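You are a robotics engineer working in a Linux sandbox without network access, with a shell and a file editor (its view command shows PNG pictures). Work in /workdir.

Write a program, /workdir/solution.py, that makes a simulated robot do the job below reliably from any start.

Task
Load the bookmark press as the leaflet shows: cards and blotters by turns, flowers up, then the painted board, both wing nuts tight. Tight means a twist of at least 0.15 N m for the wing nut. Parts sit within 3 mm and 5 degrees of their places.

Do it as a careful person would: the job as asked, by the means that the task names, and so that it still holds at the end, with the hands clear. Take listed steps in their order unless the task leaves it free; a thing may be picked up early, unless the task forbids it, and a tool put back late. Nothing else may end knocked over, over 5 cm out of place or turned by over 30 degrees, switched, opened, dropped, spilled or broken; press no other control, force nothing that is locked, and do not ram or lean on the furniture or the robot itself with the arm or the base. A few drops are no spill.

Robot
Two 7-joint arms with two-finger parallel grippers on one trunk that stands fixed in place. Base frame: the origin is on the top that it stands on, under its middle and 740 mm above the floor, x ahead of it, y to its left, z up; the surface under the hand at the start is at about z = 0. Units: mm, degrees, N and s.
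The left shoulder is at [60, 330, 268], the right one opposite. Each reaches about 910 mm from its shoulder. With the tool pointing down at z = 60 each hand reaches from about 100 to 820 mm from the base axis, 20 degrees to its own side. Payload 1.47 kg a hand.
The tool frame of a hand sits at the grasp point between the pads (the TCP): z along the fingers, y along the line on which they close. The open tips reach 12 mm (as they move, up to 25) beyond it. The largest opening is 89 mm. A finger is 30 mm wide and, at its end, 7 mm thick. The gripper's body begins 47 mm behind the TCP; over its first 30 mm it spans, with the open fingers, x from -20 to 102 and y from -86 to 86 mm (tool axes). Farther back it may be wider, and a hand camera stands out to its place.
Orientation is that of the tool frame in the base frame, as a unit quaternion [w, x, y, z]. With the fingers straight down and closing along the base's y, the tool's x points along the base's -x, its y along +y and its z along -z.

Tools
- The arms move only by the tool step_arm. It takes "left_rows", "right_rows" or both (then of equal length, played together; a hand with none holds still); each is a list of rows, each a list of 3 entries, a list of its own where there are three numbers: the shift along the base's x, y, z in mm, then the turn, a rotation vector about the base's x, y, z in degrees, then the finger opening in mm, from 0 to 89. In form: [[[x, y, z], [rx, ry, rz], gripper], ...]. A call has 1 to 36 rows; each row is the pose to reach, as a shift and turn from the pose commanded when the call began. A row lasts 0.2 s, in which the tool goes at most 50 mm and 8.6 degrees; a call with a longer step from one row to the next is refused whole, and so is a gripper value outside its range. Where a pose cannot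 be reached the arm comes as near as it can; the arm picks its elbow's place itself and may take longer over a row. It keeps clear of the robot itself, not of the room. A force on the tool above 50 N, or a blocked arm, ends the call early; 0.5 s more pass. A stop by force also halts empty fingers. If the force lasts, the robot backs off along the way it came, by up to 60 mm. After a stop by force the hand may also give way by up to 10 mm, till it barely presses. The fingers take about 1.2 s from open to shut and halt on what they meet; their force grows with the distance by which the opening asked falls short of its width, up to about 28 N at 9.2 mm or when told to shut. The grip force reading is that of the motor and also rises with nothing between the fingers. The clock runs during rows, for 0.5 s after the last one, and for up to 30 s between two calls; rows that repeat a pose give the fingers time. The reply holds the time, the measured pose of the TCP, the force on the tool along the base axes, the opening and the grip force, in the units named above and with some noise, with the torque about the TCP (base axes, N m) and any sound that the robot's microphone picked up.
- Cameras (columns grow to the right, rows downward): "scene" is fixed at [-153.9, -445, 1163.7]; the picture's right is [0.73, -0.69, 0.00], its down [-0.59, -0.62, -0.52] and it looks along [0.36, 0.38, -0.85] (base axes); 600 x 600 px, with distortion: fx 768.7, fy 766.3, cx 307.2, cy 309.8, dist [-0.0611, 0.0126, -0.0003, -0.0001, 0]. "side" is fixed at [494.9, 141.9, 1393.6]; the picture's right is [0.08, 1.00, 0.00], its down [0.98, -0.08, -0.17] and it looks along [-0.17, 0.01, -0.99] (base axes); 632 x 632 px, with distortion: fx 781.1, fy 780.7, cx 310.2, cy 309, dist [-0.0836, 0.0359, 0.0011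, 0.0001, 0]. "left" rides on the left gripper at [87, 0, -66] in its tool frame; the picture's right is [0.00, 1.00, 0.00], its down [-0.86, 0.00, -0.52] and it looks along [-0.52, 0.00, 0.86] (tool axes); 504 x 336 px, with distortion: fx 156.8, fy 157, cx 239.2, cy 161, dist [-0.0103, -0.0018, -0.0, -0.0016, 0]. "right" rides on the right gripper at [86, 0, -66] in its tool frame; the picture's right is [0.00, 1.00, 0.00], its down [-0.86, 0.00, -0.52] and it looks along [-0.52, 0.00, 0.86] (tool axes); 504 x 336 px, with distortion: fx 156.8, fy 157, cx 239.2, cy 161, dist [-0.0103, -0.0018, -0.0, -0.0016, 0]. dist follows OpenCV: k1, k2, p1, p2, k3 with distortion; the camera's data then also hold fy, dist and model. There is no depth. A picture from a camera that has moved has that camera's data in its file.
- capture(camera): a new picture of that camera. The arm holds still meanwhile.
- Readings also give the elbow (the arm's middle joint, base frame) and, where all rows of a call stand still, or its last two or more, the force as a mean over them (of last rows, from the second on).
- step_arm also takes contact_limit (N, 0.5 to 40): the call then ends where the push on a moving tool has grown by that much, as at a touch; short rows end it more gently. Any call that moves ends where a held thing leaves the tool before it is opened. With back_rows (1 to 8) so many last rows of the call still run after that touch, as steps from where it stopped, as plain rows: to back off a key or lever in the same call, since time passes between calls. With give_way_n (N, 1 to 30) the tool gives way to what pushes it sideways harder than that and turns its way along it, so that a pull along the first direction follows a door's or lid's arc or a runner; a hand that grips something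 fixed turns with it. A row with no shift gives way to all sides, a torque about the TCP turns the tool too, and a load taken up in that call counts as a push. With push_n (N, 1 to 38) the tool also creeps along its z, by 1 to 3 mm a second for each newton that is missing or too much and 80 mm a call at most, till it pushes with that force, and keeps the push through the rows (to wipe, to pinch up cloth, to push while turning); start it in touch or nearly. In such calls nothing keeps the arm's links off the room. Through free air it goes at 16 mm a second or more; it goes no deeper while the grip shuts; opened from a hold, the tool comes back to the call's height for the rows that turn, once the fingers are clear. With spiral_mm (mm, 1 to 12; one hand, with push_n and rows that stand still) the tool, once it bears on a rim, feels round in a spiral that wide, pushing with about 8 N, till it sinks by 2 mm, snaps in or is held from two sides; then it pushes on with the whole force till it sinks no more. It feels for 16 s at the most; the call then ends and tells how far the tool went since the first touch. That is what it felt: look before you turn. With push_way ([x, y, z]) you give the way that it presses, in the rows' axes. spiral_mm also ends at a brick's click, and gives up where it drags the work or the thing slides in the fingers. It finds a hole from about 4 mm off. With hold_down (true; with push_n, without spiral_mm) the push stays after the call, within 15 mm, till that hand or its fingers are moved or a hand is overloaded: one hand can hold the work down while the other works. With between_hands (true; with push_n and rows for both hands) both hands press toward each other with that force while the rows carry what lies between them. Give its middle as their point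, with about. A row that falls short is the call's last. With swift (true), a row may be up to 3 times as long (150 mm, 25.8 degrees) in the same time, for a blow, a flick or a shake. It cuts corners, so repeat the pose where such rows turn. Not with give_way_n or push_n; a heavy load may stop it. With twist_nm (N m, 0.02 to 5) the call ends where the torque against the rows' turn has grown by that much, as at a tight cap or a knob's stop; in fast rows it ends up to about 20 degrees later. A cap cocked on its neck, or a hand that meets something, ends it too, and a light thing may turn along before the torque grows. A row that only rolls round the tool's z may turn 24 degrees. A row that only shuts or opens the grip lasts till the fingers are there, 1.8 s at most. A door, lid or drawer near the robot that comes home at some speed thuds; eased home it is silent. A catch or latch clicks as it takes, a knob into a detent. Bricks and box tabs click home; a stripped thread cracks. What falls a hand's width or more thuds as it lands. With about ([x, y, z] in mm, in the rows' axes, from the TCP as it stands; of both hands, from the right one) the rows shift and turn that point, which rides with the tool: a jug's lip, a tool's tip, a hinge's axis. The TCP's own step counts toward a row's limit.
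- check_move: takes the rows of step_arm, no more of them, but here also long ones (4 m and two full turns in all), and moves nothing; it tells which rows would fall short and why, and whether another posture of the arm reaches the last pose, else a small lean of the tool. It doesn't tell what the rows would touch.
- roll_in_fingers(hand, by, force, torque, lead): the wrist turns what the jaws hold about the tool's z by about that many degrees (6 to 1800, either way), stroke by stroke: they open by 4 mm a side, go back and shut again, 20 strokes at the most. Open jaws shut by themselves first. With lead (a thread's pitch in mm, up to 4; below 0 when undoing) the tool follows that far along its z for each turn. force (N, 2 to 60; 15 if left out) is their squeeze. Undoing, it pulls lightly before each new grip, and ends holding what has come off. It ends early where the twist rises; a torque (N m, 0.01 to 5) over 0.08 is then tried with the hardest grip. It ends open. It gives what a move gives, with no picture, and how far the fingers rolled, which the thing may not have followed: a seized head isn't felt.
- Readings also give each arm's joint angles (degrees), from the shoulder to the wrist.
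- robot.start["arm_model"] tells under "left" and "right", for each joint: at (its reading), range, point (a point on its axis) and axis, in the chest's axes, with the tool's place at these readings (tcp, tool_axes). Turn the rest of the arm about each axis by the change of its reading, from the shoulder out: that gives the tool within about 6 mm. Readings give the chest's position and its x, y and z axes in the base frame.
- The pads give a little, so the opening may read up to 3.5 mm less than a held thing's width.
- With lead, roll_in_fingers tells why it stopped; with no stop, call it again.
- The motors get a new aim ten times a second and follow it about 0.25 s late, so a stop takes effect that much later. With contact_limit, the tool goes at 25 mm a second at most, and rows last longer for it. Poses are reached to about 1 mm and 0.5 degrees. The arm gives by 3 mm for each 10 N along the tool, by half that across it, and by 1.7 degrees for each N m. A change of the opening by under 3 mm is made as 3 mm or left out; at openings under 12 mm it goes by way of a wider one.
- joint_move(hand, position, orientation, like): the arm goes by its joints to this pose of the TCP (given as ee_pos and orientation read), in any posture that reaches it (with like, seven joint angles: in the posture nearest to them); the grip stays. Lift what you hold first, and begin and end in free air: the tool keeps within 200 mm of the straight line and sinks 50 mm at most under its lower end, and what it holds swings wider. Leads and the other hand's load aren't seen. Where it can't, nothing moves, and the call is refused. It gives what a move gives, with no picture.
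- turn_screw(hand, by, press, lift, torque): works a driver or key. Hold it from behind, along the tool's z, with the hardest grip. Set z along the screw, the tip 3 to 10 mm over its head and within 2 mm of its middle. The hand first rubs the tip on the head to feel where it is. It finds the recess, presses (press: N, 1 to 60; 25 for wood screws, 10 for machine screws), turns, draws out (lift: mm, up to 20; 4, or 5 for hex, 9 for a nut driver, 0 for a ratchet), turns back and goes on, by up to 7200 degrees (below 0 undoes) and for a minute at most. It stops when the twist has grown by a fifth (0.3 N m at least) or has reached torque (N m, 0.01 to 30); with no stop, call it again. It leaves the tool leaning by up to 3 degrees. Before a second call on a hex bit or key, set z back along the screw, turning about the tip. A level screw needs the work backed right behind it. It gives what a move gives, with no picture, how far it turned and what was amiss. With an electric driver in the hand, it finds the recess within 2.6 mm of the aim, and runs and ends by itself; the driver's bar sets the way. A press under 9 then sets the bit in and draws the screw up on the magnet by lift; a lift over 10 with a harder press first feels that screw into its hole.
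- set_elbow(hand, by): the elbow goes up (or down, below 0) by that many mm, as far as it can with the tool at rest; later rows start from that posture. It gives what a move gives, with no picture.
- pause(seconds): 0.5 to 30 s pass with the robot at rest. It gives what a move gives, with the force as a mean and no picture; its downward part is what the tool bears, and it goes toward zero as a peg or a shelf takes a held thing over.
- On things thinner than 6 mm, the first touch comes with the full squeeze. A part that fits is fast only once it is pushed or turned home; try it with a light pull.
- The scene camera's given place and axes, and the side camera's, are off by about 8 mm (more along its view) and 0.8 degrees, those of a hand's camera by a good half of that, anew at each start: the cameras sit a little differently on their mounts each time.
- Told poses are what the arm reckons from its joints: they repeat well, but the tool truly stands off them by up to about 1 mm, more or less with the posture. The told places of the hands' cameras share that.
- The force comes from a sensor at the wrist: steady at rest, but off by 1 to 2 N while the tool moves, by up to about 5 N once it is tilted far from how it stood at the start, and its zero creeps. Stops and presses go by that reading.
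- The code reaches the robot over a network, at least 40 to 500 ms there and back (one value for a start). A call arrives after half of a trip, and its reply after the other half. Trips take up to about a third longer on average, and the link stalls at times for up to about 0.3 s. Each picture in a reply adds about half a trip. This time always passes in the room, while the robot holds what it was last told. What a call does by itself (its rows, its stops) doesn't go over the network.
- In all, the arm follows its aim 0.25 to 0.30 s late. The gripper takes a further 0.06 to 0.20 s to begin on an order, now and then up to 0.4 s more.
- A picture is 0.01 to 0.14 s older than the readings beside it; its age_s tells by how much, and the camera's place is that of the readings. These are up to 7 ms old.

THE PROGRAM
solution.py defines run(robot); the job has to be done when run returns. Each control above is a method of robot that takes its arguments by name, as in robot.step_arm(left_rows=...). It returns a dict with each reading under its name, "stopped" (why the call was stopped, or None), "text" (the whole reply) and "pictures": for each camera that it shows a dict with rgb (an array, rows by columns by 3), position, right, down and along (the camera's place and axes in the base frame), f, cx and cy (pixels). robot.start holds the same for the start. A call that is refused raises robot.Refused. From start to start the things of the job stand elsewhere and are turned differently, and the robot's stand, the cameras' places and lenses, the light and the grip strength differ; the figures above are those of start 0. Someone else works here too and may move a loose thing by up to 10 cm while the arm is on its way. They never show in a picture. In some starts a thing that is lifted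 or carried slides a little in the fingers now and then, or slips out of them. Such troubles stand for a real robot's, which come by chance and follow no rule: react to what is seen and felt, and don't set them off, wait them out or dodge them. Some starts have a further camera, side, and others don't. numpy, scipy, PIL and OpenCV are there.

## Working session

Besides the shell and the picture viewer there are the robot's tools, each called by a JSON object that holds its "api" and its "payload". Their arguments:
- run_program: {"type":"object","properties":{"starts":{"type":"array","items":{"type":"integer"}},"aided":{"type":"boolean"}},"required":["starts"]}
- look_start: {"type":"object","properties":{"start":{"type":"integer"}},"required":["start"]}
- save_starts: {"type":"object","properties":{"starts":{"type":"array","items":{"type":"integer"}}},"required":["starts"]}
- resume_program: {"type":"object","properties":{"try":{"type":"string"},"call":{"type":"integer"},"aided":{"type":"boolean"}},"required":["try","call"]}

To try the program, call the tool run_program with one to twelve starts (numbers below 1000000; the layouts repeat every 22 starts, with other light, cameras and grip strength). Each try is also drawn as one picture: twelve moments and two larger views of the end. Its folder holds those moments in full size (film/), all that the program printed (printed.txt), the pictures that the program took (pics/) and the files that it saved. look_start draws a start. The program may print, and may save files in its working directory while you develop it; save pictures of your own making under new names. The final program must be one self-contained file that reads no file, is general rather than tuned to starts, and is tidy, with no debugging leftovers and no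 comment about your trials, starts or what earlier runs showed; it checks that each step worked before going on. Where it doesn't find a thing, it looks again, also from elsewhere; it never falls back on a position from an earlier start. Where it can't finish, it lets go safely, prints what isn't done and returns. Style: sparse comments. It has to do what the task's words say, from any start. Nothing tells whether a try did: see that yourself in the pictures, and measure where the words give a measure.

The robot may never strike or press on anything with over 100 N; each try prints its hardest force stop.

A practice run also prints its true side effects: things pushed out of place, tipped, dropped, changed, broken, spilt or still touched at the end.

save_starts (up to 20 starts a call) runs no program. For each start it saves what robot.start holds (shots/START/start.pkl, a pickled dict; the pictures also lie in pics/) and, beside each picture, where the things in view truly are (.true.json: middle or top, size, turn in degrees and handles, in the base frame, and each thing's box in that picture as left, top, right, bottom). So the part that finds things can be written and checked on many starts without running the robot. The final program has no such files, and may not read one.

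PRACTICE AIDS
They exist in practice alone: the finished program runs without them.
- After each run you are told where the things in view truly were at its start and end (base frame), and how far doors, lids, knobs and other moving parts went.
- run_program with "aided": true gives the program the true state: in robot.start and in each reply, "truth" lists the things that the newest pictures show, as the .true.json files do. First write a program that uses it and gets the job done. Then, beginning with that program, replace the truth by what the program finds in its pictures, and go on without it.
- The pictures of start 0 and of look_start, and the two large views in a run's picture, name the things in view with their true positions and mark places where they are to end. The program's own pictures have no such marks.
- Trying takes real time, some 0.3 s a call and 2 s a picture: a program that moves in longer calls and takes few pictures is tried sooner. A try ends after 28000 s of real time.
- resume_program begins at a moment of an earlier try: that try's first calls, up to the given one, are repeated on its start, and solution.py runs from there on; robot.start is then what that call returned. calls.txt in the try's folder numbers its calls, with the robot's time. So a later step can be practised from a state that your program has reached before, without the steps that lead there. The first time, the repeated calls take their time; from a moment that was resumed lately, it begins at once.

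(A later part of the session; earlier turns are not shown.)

```bash
cd /workdir && grep -n "WING\b\|WING =\|WING_HALF =\|HUB\|def tip_reach" -A1 solution.py | head -60; cat dev/ed.py; cat dev/ev.sh; ls dev/src; ls runs | tail -8
```

```text
111:def tip_reach(gap):
112-    """How far the finger tips stand beyond the TCP."""
--
514:WING = np.array([[6.6, 2.2], [11.2, 2.2], [17.4, 8.2], [18.0, 15.6], [15.5, 18.6], [12.0, 18.2], [5.4, 8.6]])
515:WING_HALF, HUB_HEIGHT, HUB_RADII = 1.5, 8.4, (7.0, 5.5)
516-NUT_MIDDLE = np.array([[0.0, 0.0, 9.0]])
--
531:        corners = np.insert(WING * [side, 1], 1, face * WING_HALF, axis=1)
532-        for a, b in zip(corners, corners[1:]):
--
534:    slope = UP * (HUB_RADII[0] - HUB_RADII[1]) / HUB_HEIGHT
535-    for angle in np.r_[30:151:20, 210:331:20]:
--
537:        for radius, z, end in zip(HUB_RADII, (0, HUB_HEIGHT), (-UP, UP)):
538-            add(radius * behind + z * UP, radius * ahead + z * UP, end, heading(angle) + slope)
539:        foot, head = np.outer(HUB_RADII, heading(angle))
540:        add(foot, head + HUB_HEIGHT * UP, behind + slope, ahead + slope)
541-    return np.moveaxis(edges, 1, 0)
--
1756:        if abs(arm.gap - 2 * WING[:, 0].max()) > 2.5:
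1757-            raise Trouble("the nut does not stand between the fingers")
import glob
def rep(a,b,n=1):
    hits=[(f,open(f).read()) for f in sorted(glob.glob('/workdir/dev/src/*.py'))]
    c=sum(s.count(a) for f,s in hits)
    assert c==n or (n==0 and c>0),(c,a)
    for f,s in hits:
        if a in s: open(f,'w').write(s.replace(a,b))
def cut(a,b,new):
    for f in sorted(glob.glob('/workdir/dev/src/*.py')):
        s=open(f).read()
        if a in s:
            assert s.count(a)==1,a
            i=s.index(a); j=len(s) if b is None else s.index(b,i+1); open(f,'w').write(s[:i]+new+s[j:]); return
    assert 0,a
#!/bin/bash
awk '/^shot/{s=$2; next} /^(DROP|TROUBLE|STEP|press |fallen|truly|bites|part|felt|grasp|threaded|bolts|sheet|nut |survey)/{print NR" #"s" "$0}' /workdir/runs/$1/out.txt | grep -v "${2:-^\$}" | cut -c1-${3:-215}
a_core.py
b_shot.py
c_sheet.py
d_nut.py
e_room.py
f_arm.py
g_job.py
h_nuts.py
z_run.py
051_start460
052_start460
053_start460
054_start460
055_start460
056_start460
057_start460
058_start460
```

```bash
cd /workdir && sed -n 1,560p solution.py
```

```text
"""Loads the bookmark press: card, daisies, card, fern, card, painted board, two wing nuts.

A pose is x, y, z, yaw, pitch, roll. A sheet's frame sits on its top face, a nut's under its hub.
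A hand's frame sits at the TCP with z up the wrist and the camera on the side of -x.
"""
from contextlib import suppress
from functools import cached_property, partial

import cv2
import numpy as np
from scipy import ndimage, optimize
from scipy.spatial.transform import Rotation

STACK = ("base", "card", "daisy", "card", "fern", "card", "board")
THICKNESS = {"base": 14.0, "card": 4.0, "daisy": 2.5, "fern": 2.5, "board": 12.0}
TOPS = np.cumsum([THICKNESS[kind] for kind in STACK])
HALF_LENGTH, HALF_WIDTH = 100.0, 28.0
HOLE_X, HOLE_RADIUS = 82.0, 3.9
HOLES = np.array([[-HOLE_X, 0, 0], [HOLE_X, 0, 0]])
BOLT_TOP = 51.0
RAIL_TOP, RIM_TOP, TRAY_FLOOR = 18.0, 12.0, 6.0
PAD_HALF = 15.5
LENS = np.array([-87.0, 0.0, 66.0])
UP = np.array([0.0, 0.0, 1.0])
DOWNWARD = np.diag([-1.0, 1.0, -1.0])


class Trouble(Exception):
    """A step did not work out."""


# ---------------------------------------------------------------- geometry

def wrap(angle, period=360.0):
    return (angle + period / 2) % period - period / 2


def length(v):
    return np.linalg.norm(v, axis=-1)


def unit(v):
    return v / np.maximum(length(v)[..., None], 1e-9)


def heading(angle):
    a = np.radians(angle)
    return np.stack([np.cos(a), np.sin(a), np.zeros_like(a)], -1)


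def bearing(v):
    return np.degrees(np.arctan2(v[..., 1], v[..., 0]))


def grid(*axes):
    return np.stack(np.meshgrid(*axes, indexing="ij"), -1).reshape(-1, len(axes)).astype(float)


def offset(x=0.0, y=0.0, z=0.0, yaw=0.0, pitch=0.0, roll=0.0):
    return np.stack(np.broadcast_arrays(x, y, z, yaw, pitch, roll), -1).astype(float)


def axes_of(pose):
    angles = np.moveaxis(np.radians(pose[..., 3:]), -1, 0)
    (ca, cb, cc), (sa, sb, sc) = np.cos(angles), np.sin(angles)
    return np.stack([ca * cb, ca * sb * sc - sa * cc, ca * sb * cc + sa * sc,
                     sa * cb, sa * sb * sc + ca * cc, sa * sb * cc - ca * sc,
                     -sb, cb * sc, cb * cc], -1).reshape(pose.shape[:-1] + (3, 3))


def pose_of(position, axes):
    angles = [np.arctan2(axes[..., 1, 0], axes[..., 0, 0]), -np.arcsin(np.clip(axes[..., 2, 0], -1, 1)),
              np.arctan2(axes[..., 2, 1], axes[..., 2, 2])]
    return np.concatenate([position, np.degrees(np.stack(angles, -1))], -1)


def to_world(pose, points):
    return np.asarray(points, float) @ axes_of(pose).swapaxes(-1, -2) + pose[..., None, :3]


def to_local(pose, points):
    return (points - pose[..., None, :3]) @ axes_of(pose)


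def compose(pose, inner):
    return pose_of(to_world(pose, inner[..., None, :3])[..., 0, :], axes_of(pose) @ axes_of(inner))


def relative(pose, other):
    return pose_of(to_local(pose, other[..., None, :3])[..., 0, :], axes_of(pose).swapaxes(-1, -2) @ axes_of(other))


def inverse(pose):
    return relative(pose, offset())


def segment_distance(points, a, b):
    share = np.clip(((points - a) * (b - a)).sum(-1) / np.maximum(((b - a) ** 2).sum(-1), 1e-9), 0, 1)
    return length(points - a - share[..., None] * (b - a))


def sheet_distance(pose, points):
    """How far points lie outside a sheet's outline."""
    return (np.abs(to_local(pose, points)[..., :2]) - [HALF_LENGTH, HALF_WIDTH]).max(-1)


def bolt_distance(press, points):
    return length(np.abs(to_local(press, points)[..., :2]) - [HOLE_X, 0])


def tip_reach(gap):
    """How far the finger tips stand beyond the TCP."""
    return np.interp(gap, [0, 14, 25, 36, 46, 56, 70, 80, 89], [24.3, 25.1, 25.1, 24.5, 23.4, 21.8, 18.7, 15.7, 12.3])


# ---------------------------------------------------------------- pictures

TABLE, GREY, TRAY, WOOD, PINK, YELLOW, LEAF, PETAL, DARK = range(9)
# log(red / green) and log(blue / green), once the picture is balanced on the table's colour
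HUES = ((TABLE, -0.12, 0.13), (TABLE, -0.25, 0.2), (GREY, 0.0, 0.01), (GREY, 0.03, -0.07), (TRAY, -0.13, -0.1),
        (TRAY, -0.12, -0.25), (WOOD, 0.15, -0.22), (WOOD, 0.2, -0.38), (WOOD, 0.3, -0.6), (WOOD, 0.4, -0.9),
        (PINK, 0.22, 0.1), (PINK, 0.38, 0.1), (YELLOW, 0.03, -0.4), (YELLOW, 0.05, -0.65), (LEAF, -0.3, -0.6),
        (PETAL, 0.75, -0.3), (PETAL, 0.2, 0.45))


def hues_of(rgb, gains=1):
    unclipped = np.where(rgb > 250, 1.1 * rgb, rgb).astype(np.float32)
    soft = cv2.GaussianBlur(unclipped * gains, (0, 0), 0.8) + 4
    return np.log(soft[..., ::2] / soft[..., 1:2])


def colour_gains(shots):
    """Channel gains that give the table top, the commonest bluish thing, its usual colour."""
    hues = np.vstack([hues_of(shot.raw)[:180:2, 130:370:2].reshape(-1, 2) for shot in shots])
    blueness = hues[:, 1] - hues[:, 0]
    table = np.median(hues[blueness > np.percentile(blueness, 65)], 0)
    for _ in range(4):
        table = np.median(hues[length(hues - table) < 0.06], 0)
    red, blue = np.exp(HUES[0][1:] - table)
    return np.float32([red, 1, blue])


def hidden_by_hand(points, gap):
    """Which points of the hand's frame the fingers hide from the camera."""
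    ray = points - LENS
    share = (-PAD_HALF - LENS[0]) / np.maximum(ray[..., :1], 1e-6)
    _, y, z = np.moveaxis(LENS + share * ray, -1, 0)
    fingers = (z > -tip_reach(gap) - 10) & (1.45 * np.abs(y) > gap / 2 - 7) & (np.abs(y) < gap / 2 + 26)
    return (share[..., 0] < 1) & (fingers | (z > np.where(np.abs(y) < gap / 4, 38, 26)))


class Shot:
    """A picture of a hand camera. The mount is the camera's own shift and turn from its told place."""

    def __init__(self, picture, gains, mount, hand, gap, pillars):
        self.raw, self.gains = np.asarray(picture["rgb"]), gains
        self.told_place = np.array(picture["position"], float)
        self.told_axes = Rotation.from_matrix(np.array([picture[k] for k in ("right", "down", "along")]).T).as_matrix()
        self.focus = np.array([picture["f"], picture.get("fy", picture["f"])])
        self.centre = np.array([picture["cx"], picture["cy"]])
        self.dist = picture.get("dist", np.zeros(5))
        self.mount, self.hand, self.gap, self.pillars = mount, hand, gap, pillars

    @cached_property
    def rgb(self):
        return self.raw.astype(np.float32) * self.gains

    @cached_property
    def hues(self):
        return hues_of(self.raw, self.gains)

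    @cached_property
    def labels(self):
        known = np.float32(HUES)
        labels = known[length(self.hues[:, :, None] - known[:, 1:]).argmin(-1), 0].astype(np.uint8)
        glaring_yellow = (self.raw[..., 0] > 250) & (self.hues[..., 0] - self.hues[..., 1] > 0.14)
        labels[(labels == TRAY) & glaring_yellow] = YELLOW
        labels[cv2.blur(self.rgb, (3, 3)).max(-1) < 40] = DARK
        return labels

    @property
    def place(self):
        return self.told_place + self.told_axes @ self.mount[:3]

    def project(self, points, mount=None):
        seen = to_local(self.mount if mount is None else mount, (points - self.told_place) @ self.told_axes)
        x, y = np.moveaxis(np.clip(seen[..., :2] / np.maximum(seen[..., 2:], 1e-3), -2, 2), -1, 0)
        k1, k2, p1, p2, _ = self.dist
        r = x * x + y * y
        gain = 1 + k1 * r + k2 * r * r
        return np.stack([x * gain + 2 * p1 * x * y + p2 * (r + 2 * x * x),
                         y * gain + p1 * (r + 2 * y * y) + 2 * p2 * x * y], -1) * self.focus + self.centre

    def sees(self, points):
        pixels = self.project(points)
        seen = ((pixels > 4) & (pixels < np.array(self.labels.shape[::-1]) - 5)).all(-1)
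        seen &= unit(points - self.place) @ self.told_axes[:, 2] > 0.47
        for pillar in self.pillars:
            seen &= segment_distance(pillar[:2], self.place[:2], points[..., :2]) > 60
        return seen & ~hidden_by_hand(to_local(self.hand, points), self.gap)

    def read(self, image, points):
        return sample(image, self.project(points))

    def share(self, labels):
        return cv2.GaussianBlur(np.isin(self.labels, labels).astype(np.float32), (0, 0), 0.7)


def sample(image, pixels):
    count = pixels.size // 2
    where = np.resize(pixels.astype(np.float32), (count // 1024 + 1, 1024, 2))
    way = cv2.INTER_NEAREST if image.dtype == np.uint8 else cv2.INTER_LINEAR
    values = cv2.remap(image, where, None, way, borderMode=cv2.BORDER_REPLICATE)
    return values.reshape((-1,) + image.shape[2:])[:count].reshape(pixels.shape[:-1] + image.shape[2:])


def cells(low, high, step, z=0.0):
    xs, ys = np.arange(low[0], high[0], step), np.arange(low[1], high[1], step)
    return grid(xs, ys, [z]).reshape(len(xs), len(ys), 3)


def mosaic(shots, points):
    """The share of each label at each point; steep, near views count most."""
    votes = np.zeros(points.shape[:-1] + (DARK + 1,), np.float32)
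    for shot in shots:
        weight = shot.sees(points) * (300 / length(points - shot.place)) ** 6
        votes += weight[..., None] * (shot.read(shot.labels, points)[..., None] == np.arange(DARK + 1))
    return votes / (votes.sum(-1, keepdims=True) + 1e-3)


# ---------------------------------------------------------------- seeing sheets

TAN = [WOOD, YELLOW]
GROUND = {"base": TAN, "card": TAN, "daisy": [PINK], "fern": TAN, "board": TAN}
MOTIF = {"base": TAN, "card": [WOOD], "daisy": [PINK, GREY], "fern": [YELLOW, LEAF, TRAY], "board": [PETAL]}
TINTS = {"base": [WOOD], "card": [WOOD], "daisy": [PINK], "fern": [YELLOW, LEAF], "board": [WOOD, PETAL]}
MOTIF_SHARE = {"base": 1.0, "card": 1.0, "daisy": 0.8, "fern": 0.6, "board": 0.3}
PLAIN_PARTS = np.vstack([grid(np.arange(-92, 93, 8), [-22, 22], [0]), grid([-93, 93], [-14, -8, 8, 14], [0])])
WHOLE_SHEET = grid([-106, -HOLE_X, 0, HOLE_X, 106], [-30, 0, 30], [0])
END_PARTS = grid([-90, -82, -74, 74, 82, 90], [-13, -8, 8, 13], [0])
MIDDLE_PART = grid(np.arange(-48, 49, 4), [-8, -4, 0, 4, 8], [0])
SIDES = grid(np.arange(-96, 97, 4), [-HALF_WIDTH, HALF_WIDTH], [0])
ENDS = grid([-HALF_LENGTH, HALF_LENGTH], np.arange(-24, 25, 2), [0])
# only the corners of the camera's end, since the press may show behind its middle
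HELD_ENDS = np.vstack([ENDS[ENDS[:, 0] > 0], grid([-HALF_LENGTH], np.r_[-26.5:-20.9:0.5, 21:27:0.5], [0])])
# how far a fitted pose may stray from its guess
LOOSE = np.array([20.0, 20, 15, 10, 8, 8])
FLAT = np.array([20.0, 20, 0.5, 10, 0.1, 0.1])
KNOWN = np.array([3.0, 3, 2, 2, 0.3, 0.2])
PINCHED = np.array([15.0, 2, 5, 1, 8, 0.2])
TIPPED = np.array([0.05, 2, 5, 1, 8, 0.2])
FAIR_FIT = 0.35


def window_mean(image, window):
    return cv2.filter2D(image, -1, window.astype(np.float32) / window.sum(), borderType=cv2.BORDER_CONSTANT)


def spot_sheets(shots, kind, top, low, high, count):
    """Rough poses of the patches that look most like a sheet of this kind."""
    points = cells(low, high, 4, top)
    seen = mosaic(shots, points)
    ground, motif = seen[..., GROUND[kind]].sum(-1), seen[..., MOTIF[kind]].sum(-1)
    motif -= (kind == "fern") * 0.6 * seen[..., TRAY]
    around = 1 - ground - seen[..., GREY] - (kind == "base") * seen[..., TRAY] / 2
    patch = cells((-116, -116), (117, 117), 4)
    yaws = np.arange(0, 180, 4.0)
    scores = []
    for yaw in yaws:
        out = sheet_distance(offset(yaw=yaw), patch)
        middle = (out < -18) & (length(patch) < 50)
        scores.append(window_mean(ground, (out < 0) & (out > -14)) * window_mean(around, (out > 3) & (out < 13))
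                      * np.minimum(1, window_mean(motif, middle) / MOTIF_SHARE[kind]))
    best, turned = np.max(scores, 0), yaws[np.argmax(scores, 0)]
    found = []
    while len(found) < count and best.max() > 0.3:
        k = np.unravel_index(best.argmax(), best.shape)
        found.append(offset(*points[k], turned[k]))
        best[sheet_distance(found[-1], points) < 22] = 0
    return found


def sheet_outline(eye, depth, ends):
    """Points, tangents and outward normals of a sheet's silhouette, seen from the eye."""
    points = np.vstack([SIDES, ends])
    normals = np.sign(np.vstack([SIDES * [0, 1, 0], ends * [1, 0, 0]]))
    points[((eye - points) * normals).sum(1) > 0, 2] = -depth
    return points, np.cross(UP, normals), normals


def find_edges(shot, ground, outline, pose, reach):
    """Where the ground colour ends along each normal: points, pixels, their normals, and the normals sought."""
    points, tangents, normals = outline
    seen = shot.sees(to_world(pose, points))
    if not seen.any():
        return points[:0], points[:0, :2], points[:0, :2], normals[:0], normals[:0]
    pixels, ahead, beyond = (shot.project(to_world(pose, (points + 0.2 * way)[seen])) for way in (0, tangents, normals))
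    across = unit(ahead - pixels)[:, ::-1] * [1, -1]
    across *= np.sign(((beyond - pixels) * across).sum(1, keepdims=True))
    steps = np.arange(-reach, reach + 0.1, 0.5)
    line = pixels[:, None] + steps[:, None] * across[:, None]
    drop = sample(ground, line - 1.5 * across[:, None]) - sample(ground, line + 1.5 * across[:, None])
    edges = pixels + steps[(drop * (1 - 0.3 * np.abs(steps) / reach)).argmax(1), None] * across
    fine = np.arange(-2.5, 2.6, 0.5)
    for _ in range(3):
        colours = sample(shot.rgb, edges[:, None] + fine[:, None] * across[:, None])
        outer, contrast = colours[:, -1], colours[:, 0] - colours[:, -1]
        # leave out the outer colour's own direction, so that shadows beside the edge don't count
        contrast -= outer * ((contrast * outer).sum(1) / ((outer ** 2).sum(1) + 2000))[:, None]
        level = (colours - outer[:, None]) @ unit(contrast)[:, :, None]
        inside = np.clip(level / np.maximum(level[:, :1], 1), 0, 1)
        edges += (0.5 * inside.sum(1) - 2.75) * across
    good = (drop.max(1) > 0.4) & (level[:, 0, 0] > 9)
    return points[seen][good], edges[good], across[good], normals[seen][good], normals[seen]


def find_holes(shot, pose, reach):
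    """Those of the holes that show as dark dots within so many mm of their places, and their pixels."""
    patch = cells((-34, -34), (35, 35), 1)
    radius = length(cells((-9, -9), (10, 10), 1))
    holes, pixels = [], []
    for hole in HOLES:
        points = to_world(pose, hole + patch)
        light = np.log(shot.read(shot.rgb, points)[..., 0] + 10)
        dip = cv2.erode(light, np.uint8(np.abs(radius - 8.5) < 1)) - window_mean(light, radius < HOLE_RADIUS)
        dip *= shot.sees(points) & (length(patch * [1, 1.5, 0]) < reach)
        if dip.max() > 0.12:
            dot = length(patch - patch.reshape(-1, 3)[dip.argmax()]) < 6.5
            darkness = np.clip(np.percentile(light[dot], 75) - light[dot], 1e-6, dip.max())
            holes.append(hole)
            pixels.append(shot.project(np.average(points[dot], 0, darkness)))
    return np.reshape(holes, (-1, 3)), np.reshape(pixels, (-1, 2))


def fit_outline(shots, kind, guess, freedom, bolted=False, calibrate=False, ends=ENDS):
    """Fits a pose, and perhaps the camera's mount, to edges and open holes. Also gives the share of them
    that agree, lengthwise or crosswise, whichever is less."""
    depth = guess[2] if bolted and kind != "daisy" else THICKNESS[kind]
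    grounds = [shot.share(GROUND[kind]) for shot in shots]
    spread = np.r_[freedom, 0.3, [5, 5, 5, 0.6, 0.6, 0.6] if calibrate else []]
    prior = np.r_[guess, np.zeros(len(spread) - 6)]
    state = np.r_[guess, 0, shots[0].mount if calibrate else []]
    with_holes = [] if bolted else shots

    def misses(x):
        return np.concatenate([((shot.project(to_world(x[:6], points), x[7:] if calibrate else None) - edges)
                                * across).sum(1) + x[6] for shot, (points, edges, across, *_) in zip(shots, found)])

    def others(x, weight):
        off = [shot.project(to_world(x[:6], points)) - pixels for shot, (points, pixels) in zip(shots, holes)]
        return np.concatenate([(x - prior) / spread] + [weight * miss.ravel() for miss in off])

    def solve(residuals):
        return optimize.least_squares(residuals, state, method="lm", xtol=1e-5, ftol=1e-3).x

    holes = [find_holes(shot, guess, 24) for shot in with_holes]
    state = solve(lambda x: others(x, 1))
    for reach in (14, 8, 4, 2.5)[2 * (freedom is KNOWN):]:
        holes = [find_holes(shot, state[:6], 1.5 * reach) for shot in with_holes]
        outlines = [sheet_outline(to_local(state[:6], shot.place)[0], depth, ends) for shot in shots]
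        found = [find_edges(*view, state[:6], reach) for view in zip(shots, grounds, outlines)]
        for scale in (reach, reach / 3, reach / 6):
            weights = 1 / np.hypot(1, misses(state) / scale)
            state = solve(lambda x: np.r_[weights * misses(x), others(x, reach / 2)])
        if calibrate:
            shots[0].mount[:] = state[7:]
    met, sought = (np.vstack([f[k] for f in found])[:, :2] ** 2 for k in (3, 4))
    agreeing = met[np.abs(misses(state)) < 1.1].sum(0) + [10 * sum(len(points) for points, _ in holes), 0]
    return state[:6], (agreeing / np.maximum(sought.sum(0), 16))[int(freedom is TIPPED):].min()


def colour_share(shots, labels, points):
    seen = mosaic(shots, points)
    return seen[:, labels].sum() / max(seen[:, :DARK].sum(), 0.3 * len(points))


def fit_sheet(shots, kind, guess, freedom, bolted=False):
    """The pose of a sheet near the guess, and how well it fits, from 0 to 1."""
    pose, agreeing = fit_outline(shots, kind, guess, freedom, bolted)
    plain = colour_share(shots, GROUND[kind], to_world(pose, PLAIN_PARTS))
    motif = colour_share(shots, MOTIF[kind], to_world(pose, MIDDLE_PART))
    agreeing *= 1 - colour_share(shots, [TRAY], to_world(pose, END_PARTS))
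    return pose, agreeing * (plain > 0.65 and motif > 0.6 * MOTIF_SHARE[kind] and pose[2] > -2)


def flowers_show(shot, pose):
    redness = shot.read(shot.hues, to_world(pose, cells((-50, -16), (51, 17), 2)))[..., 0]
    return np.percentile(np.abs(redness[:, 3:] - redness[:, :-3]), 85) > 0.05


def bolts_show(shots, pose):
    """Whether a bolt stands in each hole: its shank differs from what shows to either side."""
    shanks = to_world(pose, grid([-HOLE_X, HOLE_X], [0], np.arange(6, BOLT_TOP - pose[2], 1.5)))
    tried, shown = 0, 0
    for shot in shots:
        aside = 7 * unit(np.cross(UP, shanks - shot.place))
        shank, *beside = np.log(shot.read(shot.rgb, np.stack([shanks, shanks - aside, shanks + aside])) + 10)
        seen = shot.sees(shanks)
        tried += seen.reshape(2, -1).sum(1)
        shown += (seen & (np.abs(beside - shank).max(-1).min(0) > 0.1)).reshape(2, -1).sum(1)
    return (shown >= 0.5 * tried).all()


def fit_press(shots, layers, guess, calibrate):
    """The pose of the press's top if the press is near the guess and holds so many layers, else None."""
    kind, top = STACK[layers], TOPS[layers]

    def roughs():
        if not calibrate:
            yield offset(*guess[:2], top, guess[3]), KNOWN
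        yield offset(*guess[:2], top, guess[3]), FLAT
        for pose in spot_sheets(shots, kind, top, guess[:2] - 220, guess[:2] + 220, 3):
            if length(pose[:2] - guess[:2]) < 115:
                yield pose, FLAT

    for rough, freedom in roughs():
        if freedom is FLAT:
            rough = fit_outline(shots, kind, rough, FLAT, True, calibrate)[0]
        pose, fit = fit_sheet(shots, kind, rough, KNOWN, True)
        if fit > FAIR_FIT and abs(pose[2] - top) < 4.5 and (kind == "board" or bolts_show(shots, pose)):
            return offset(*pose[:2], top, guess[3] + wrap(pose[3] - guess[3], 180))
        if calibrate:
            shots[0].mount[:] = 0
    return None


def sheet_near(shots, kind, guess, press):
    """The pose of a loose sheet of this kind at or near the guess, or None."""
    def spotted(top):
        poses = spot_sheets(shots, kind, top, guess[:2] - 220, guess[:2] + 220, 3)
        return sorted(poses, key=lambda pose: length(pose[:2] - guess[:2]))

    def roughs():
        yield guess
        for top in (guess[2], 5, 30, 55):
            for pose in spotted(top)[:1]:
                for tilt in offset(pitch=[0, 15, -15, 0, 0], roll=[0, 0, 0, 35, -35])[:5 if top == 30 else 1]:
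                    yield pose + tilt

    best, best_fit = None, FAIR_FIT
    for rough in roughs():
        pose, fit = fit_sheet(shots, kind, rough, LOOSE, kind == "base")
        if fit > best_fit and (kind == "base" or not is_top_of(press, pose)):
            best, best_fit = pose, fit + 0.05
        if best_fit > 0.8:
            break
    return best


def is_top_of(press, pose):
    x, y, z, yaw, pitch, _ = relative(press, pose)
    return abs(x) < 15 and abs(y) < 10 and z < 5 and abs(wrap(yaw, 180)) < 6 and abs(pitch) < 3


def sheet_points(inset, counts=(9, 4)):
    along, across = (np.linspace(-1, 1, count) for count in counts)
    return grid(along * (HALF_LENGTH - inset), across * (HALF_WIDTH - inset), [0])


def telltale_images(shot, kind, press, under):
    """What speaks for a sheet at the press, against it where the press can't hide it, and against it anywhere."""
    def silhouette(depth):
        corners = shot.project(to_world(press, sheet_points(-1, (2, 2)) - [[[0, 0, 0]], [[0, 0, depth]]]))
        hull = cv2.convexHull(np.int32(corners.reshape(-1, 2) + 0.5))
        return cv2.fillConvexPoly(np.zeros(shot.labels.shape, np.float32), hull, 1)

    top, whole = silhouette(0), silhouette(press[2])
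    own, others = set(TINTS[kind]), set(TINTS[under])
    ground = shot.share(GROUND[kind] + TINTS[kind])
    foreign = (1 - ground - shot.share([GREY, DARK])) * (1 - whole)
    patches = ndimage.label(ground + cv2.dilate(whole, np.ones((21, 21))) > 0.3)[0]
    adjoining = np.isin(patches, patches[whole > 0]) * (1 - whole)
    images = np.dstack([ground * adjoining + shot.share(list(own - others)) * top,
                        foreign + shot.share(list(others - own)) * top, foreign])
    return np.pad(images[1:-1, 1:-1], ((1, 1), (1, 1), (0, 0)))


def fit_fallen(shots, kind, press, under):
    """The pose of a sheet that lies on the press or close beside it, or None."""
    images = [telltale_images(shot, kind, press, under) for shot in shots]
    thickness = THICKNESS[kind]
    random = np.random.default_rng(0)

    def settled(poses):
        points = to_world(poses, sheet_points(0, (7, 7)) - thickness * UP)
        distances = sheet_distance(press, points)
        poses[:, 2] += np.maximum(0, (press[2] * (distances < -1) - points[..., 2]).max(1))
        return poses[distances.min(1) < 14]

    def scores(poses, blur):
        inside = to_world(poses, sheet_points(blur) - thickness / 2 * UP)
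        rim = sheet_points(-blur)
        outside = to_world(poses, rim[sheet_distance(offset(), rim) > 0] - thickness / 2 * UP)
        total = 0
        for shot, image in zip(shots, images):
            sign, high, low = np.moveaxis(shot.read(image, inside), -1, 0)
            total += ((sign - 6 / blur ** 0.7 * np.where(inside[..., 2] > press[2], high, low)).mean(1)
                      - 0.5 * shot.read(image, outside)[..., 0].mean(1))
        return total / len(shots) - poses[:, 2] / 500 - np.maximum(0, sheet_distance(press, poses[:, :3])) / 300

    poses = random.normal(0, [80, 50, 1, 40, 6, 25], (24000, 6))
    poses[:, 2] = random.choice([0, 0, 0, 30, BOLT_TOP], len(poses)) + thickness - press[2]
    poses = settled(compose(press, poses))
    for blur, keep in zip(np.geomspace(7, 1.5, 12), np.geomspace(150, 4, 12).astype(int)):
        rated = scores(poses, blur)
        best = poses[np.argsort(-rated)[:keep]]
        spread = blur * np.array([1, 0.7, 0.8, 0.5, 0.4, 1.2]) * random.random((1200, 1))
        poses = np.vstack([best, settled(compose(best[random.integers(keep, size=1200)], random.normal(0, spread)))])
    return best[0] if rated.max() > 0.04 and not is_top_of(press + offset(z=thickness), best[0]) else None


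# ---------------------------------------------------------------- seeing nuts

WING = np.array([[6.6, 2.2], [11.2, 2.2], [17.4, 8.2], [18.0, 15.6], [15.5, 18.6], [12.0, 18.2], [5.4, 8.6]])
WING_HALF, HUB_HEIGHT, HUB_RADII = 1.5, 8.4, (7.0, 5.5)
NUT_MIDDLE = np.array([[0.0, 0.0, 9.0]])
LYING = 113.0
# what comes near the table when the hand is tilted far: the fingers' sides and the gripper's body
HEEL = np.vstack([grid([PAD_HALF], [-24, 24], [-17, -10, -3, 4]), 53 * heading(np.arange(-30, 31, 10.0)) + 77 * UP])


def nut_edges():
    """Points along the nut's edges, each with its stretch of edge and the normals of both faces."""
    edges = []

    def add(a, b, one, other):
        count = int(np.ceil(length(b - a) / 3))
        edges.extend((a + (b - a) * (k + 0.5) / count, (b - a) / count, one, other) for k in range(count))

    for side, face in grid([-1, 1], [-1, 1]):
        corners = np.insert(WING * [side, 1], 1, face * WING_HALF, axis=1)
        for a, b in zip(corners, corners[1:]):
            add(a, b, np.array([0, face, 0]), unit(np.cross([0, side, 0], b - a)))
    slope = UP * (HUB_RADII[0] - HUB_RADII[1]) / HUB_HEIGHT
    for angle in np.r_[30:151:20, 210:331:20]:
        ahead, behind = heading(angle + 10.0), heading(angle - 10.0)
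        for radius, z, end in zip(HUB_RADII, (0, HUB_HEIGHT), (-UP, UP)):
            add(radius * behind + z * UP, radius * ahead + z * UP, end, heading(angle) + slope)
        foot, head = np.outer(HUB_RADII, heading(angle))
        add(foot, head + HUB_HEIGHT * UP, behind + slope, ahead + slope)
    return np.moveaxis(edges, 1, 0)


NUT_POINTS, NUT_STRETCHES, *NUT_FACES = nut_edges()


def metal_of(shot):
    return np.clip(1.3 - length(shot.hues - np.float32([0.0, 0.03])) / 0.11, 0, 1)


def spot_nuts(shots, points, allowed, count):
    """Places of the small patches that look most like bare metal."""
    total, weights = 0, 0.02
    for shot in shots:
        light = np.log(shot.rgb.mean(-1) + 15)
        busy = cv2.blur(np.abs(light - cv2.blur(light, (9, 9))), (7, 7))
        tinted = cv2.dilate(shot.share([WOOD, YELLOW, PINK]), np.ones((3, 3)))
        weight = shot.sees(points) * (300 / length(points - shot.place)) ** 6
        total = total + weight * shot.read((0.3 + metal_of(shot)) * np.tanh(busy / 0.05) * (1 - tinted), points)
        weights = weights + weight
```

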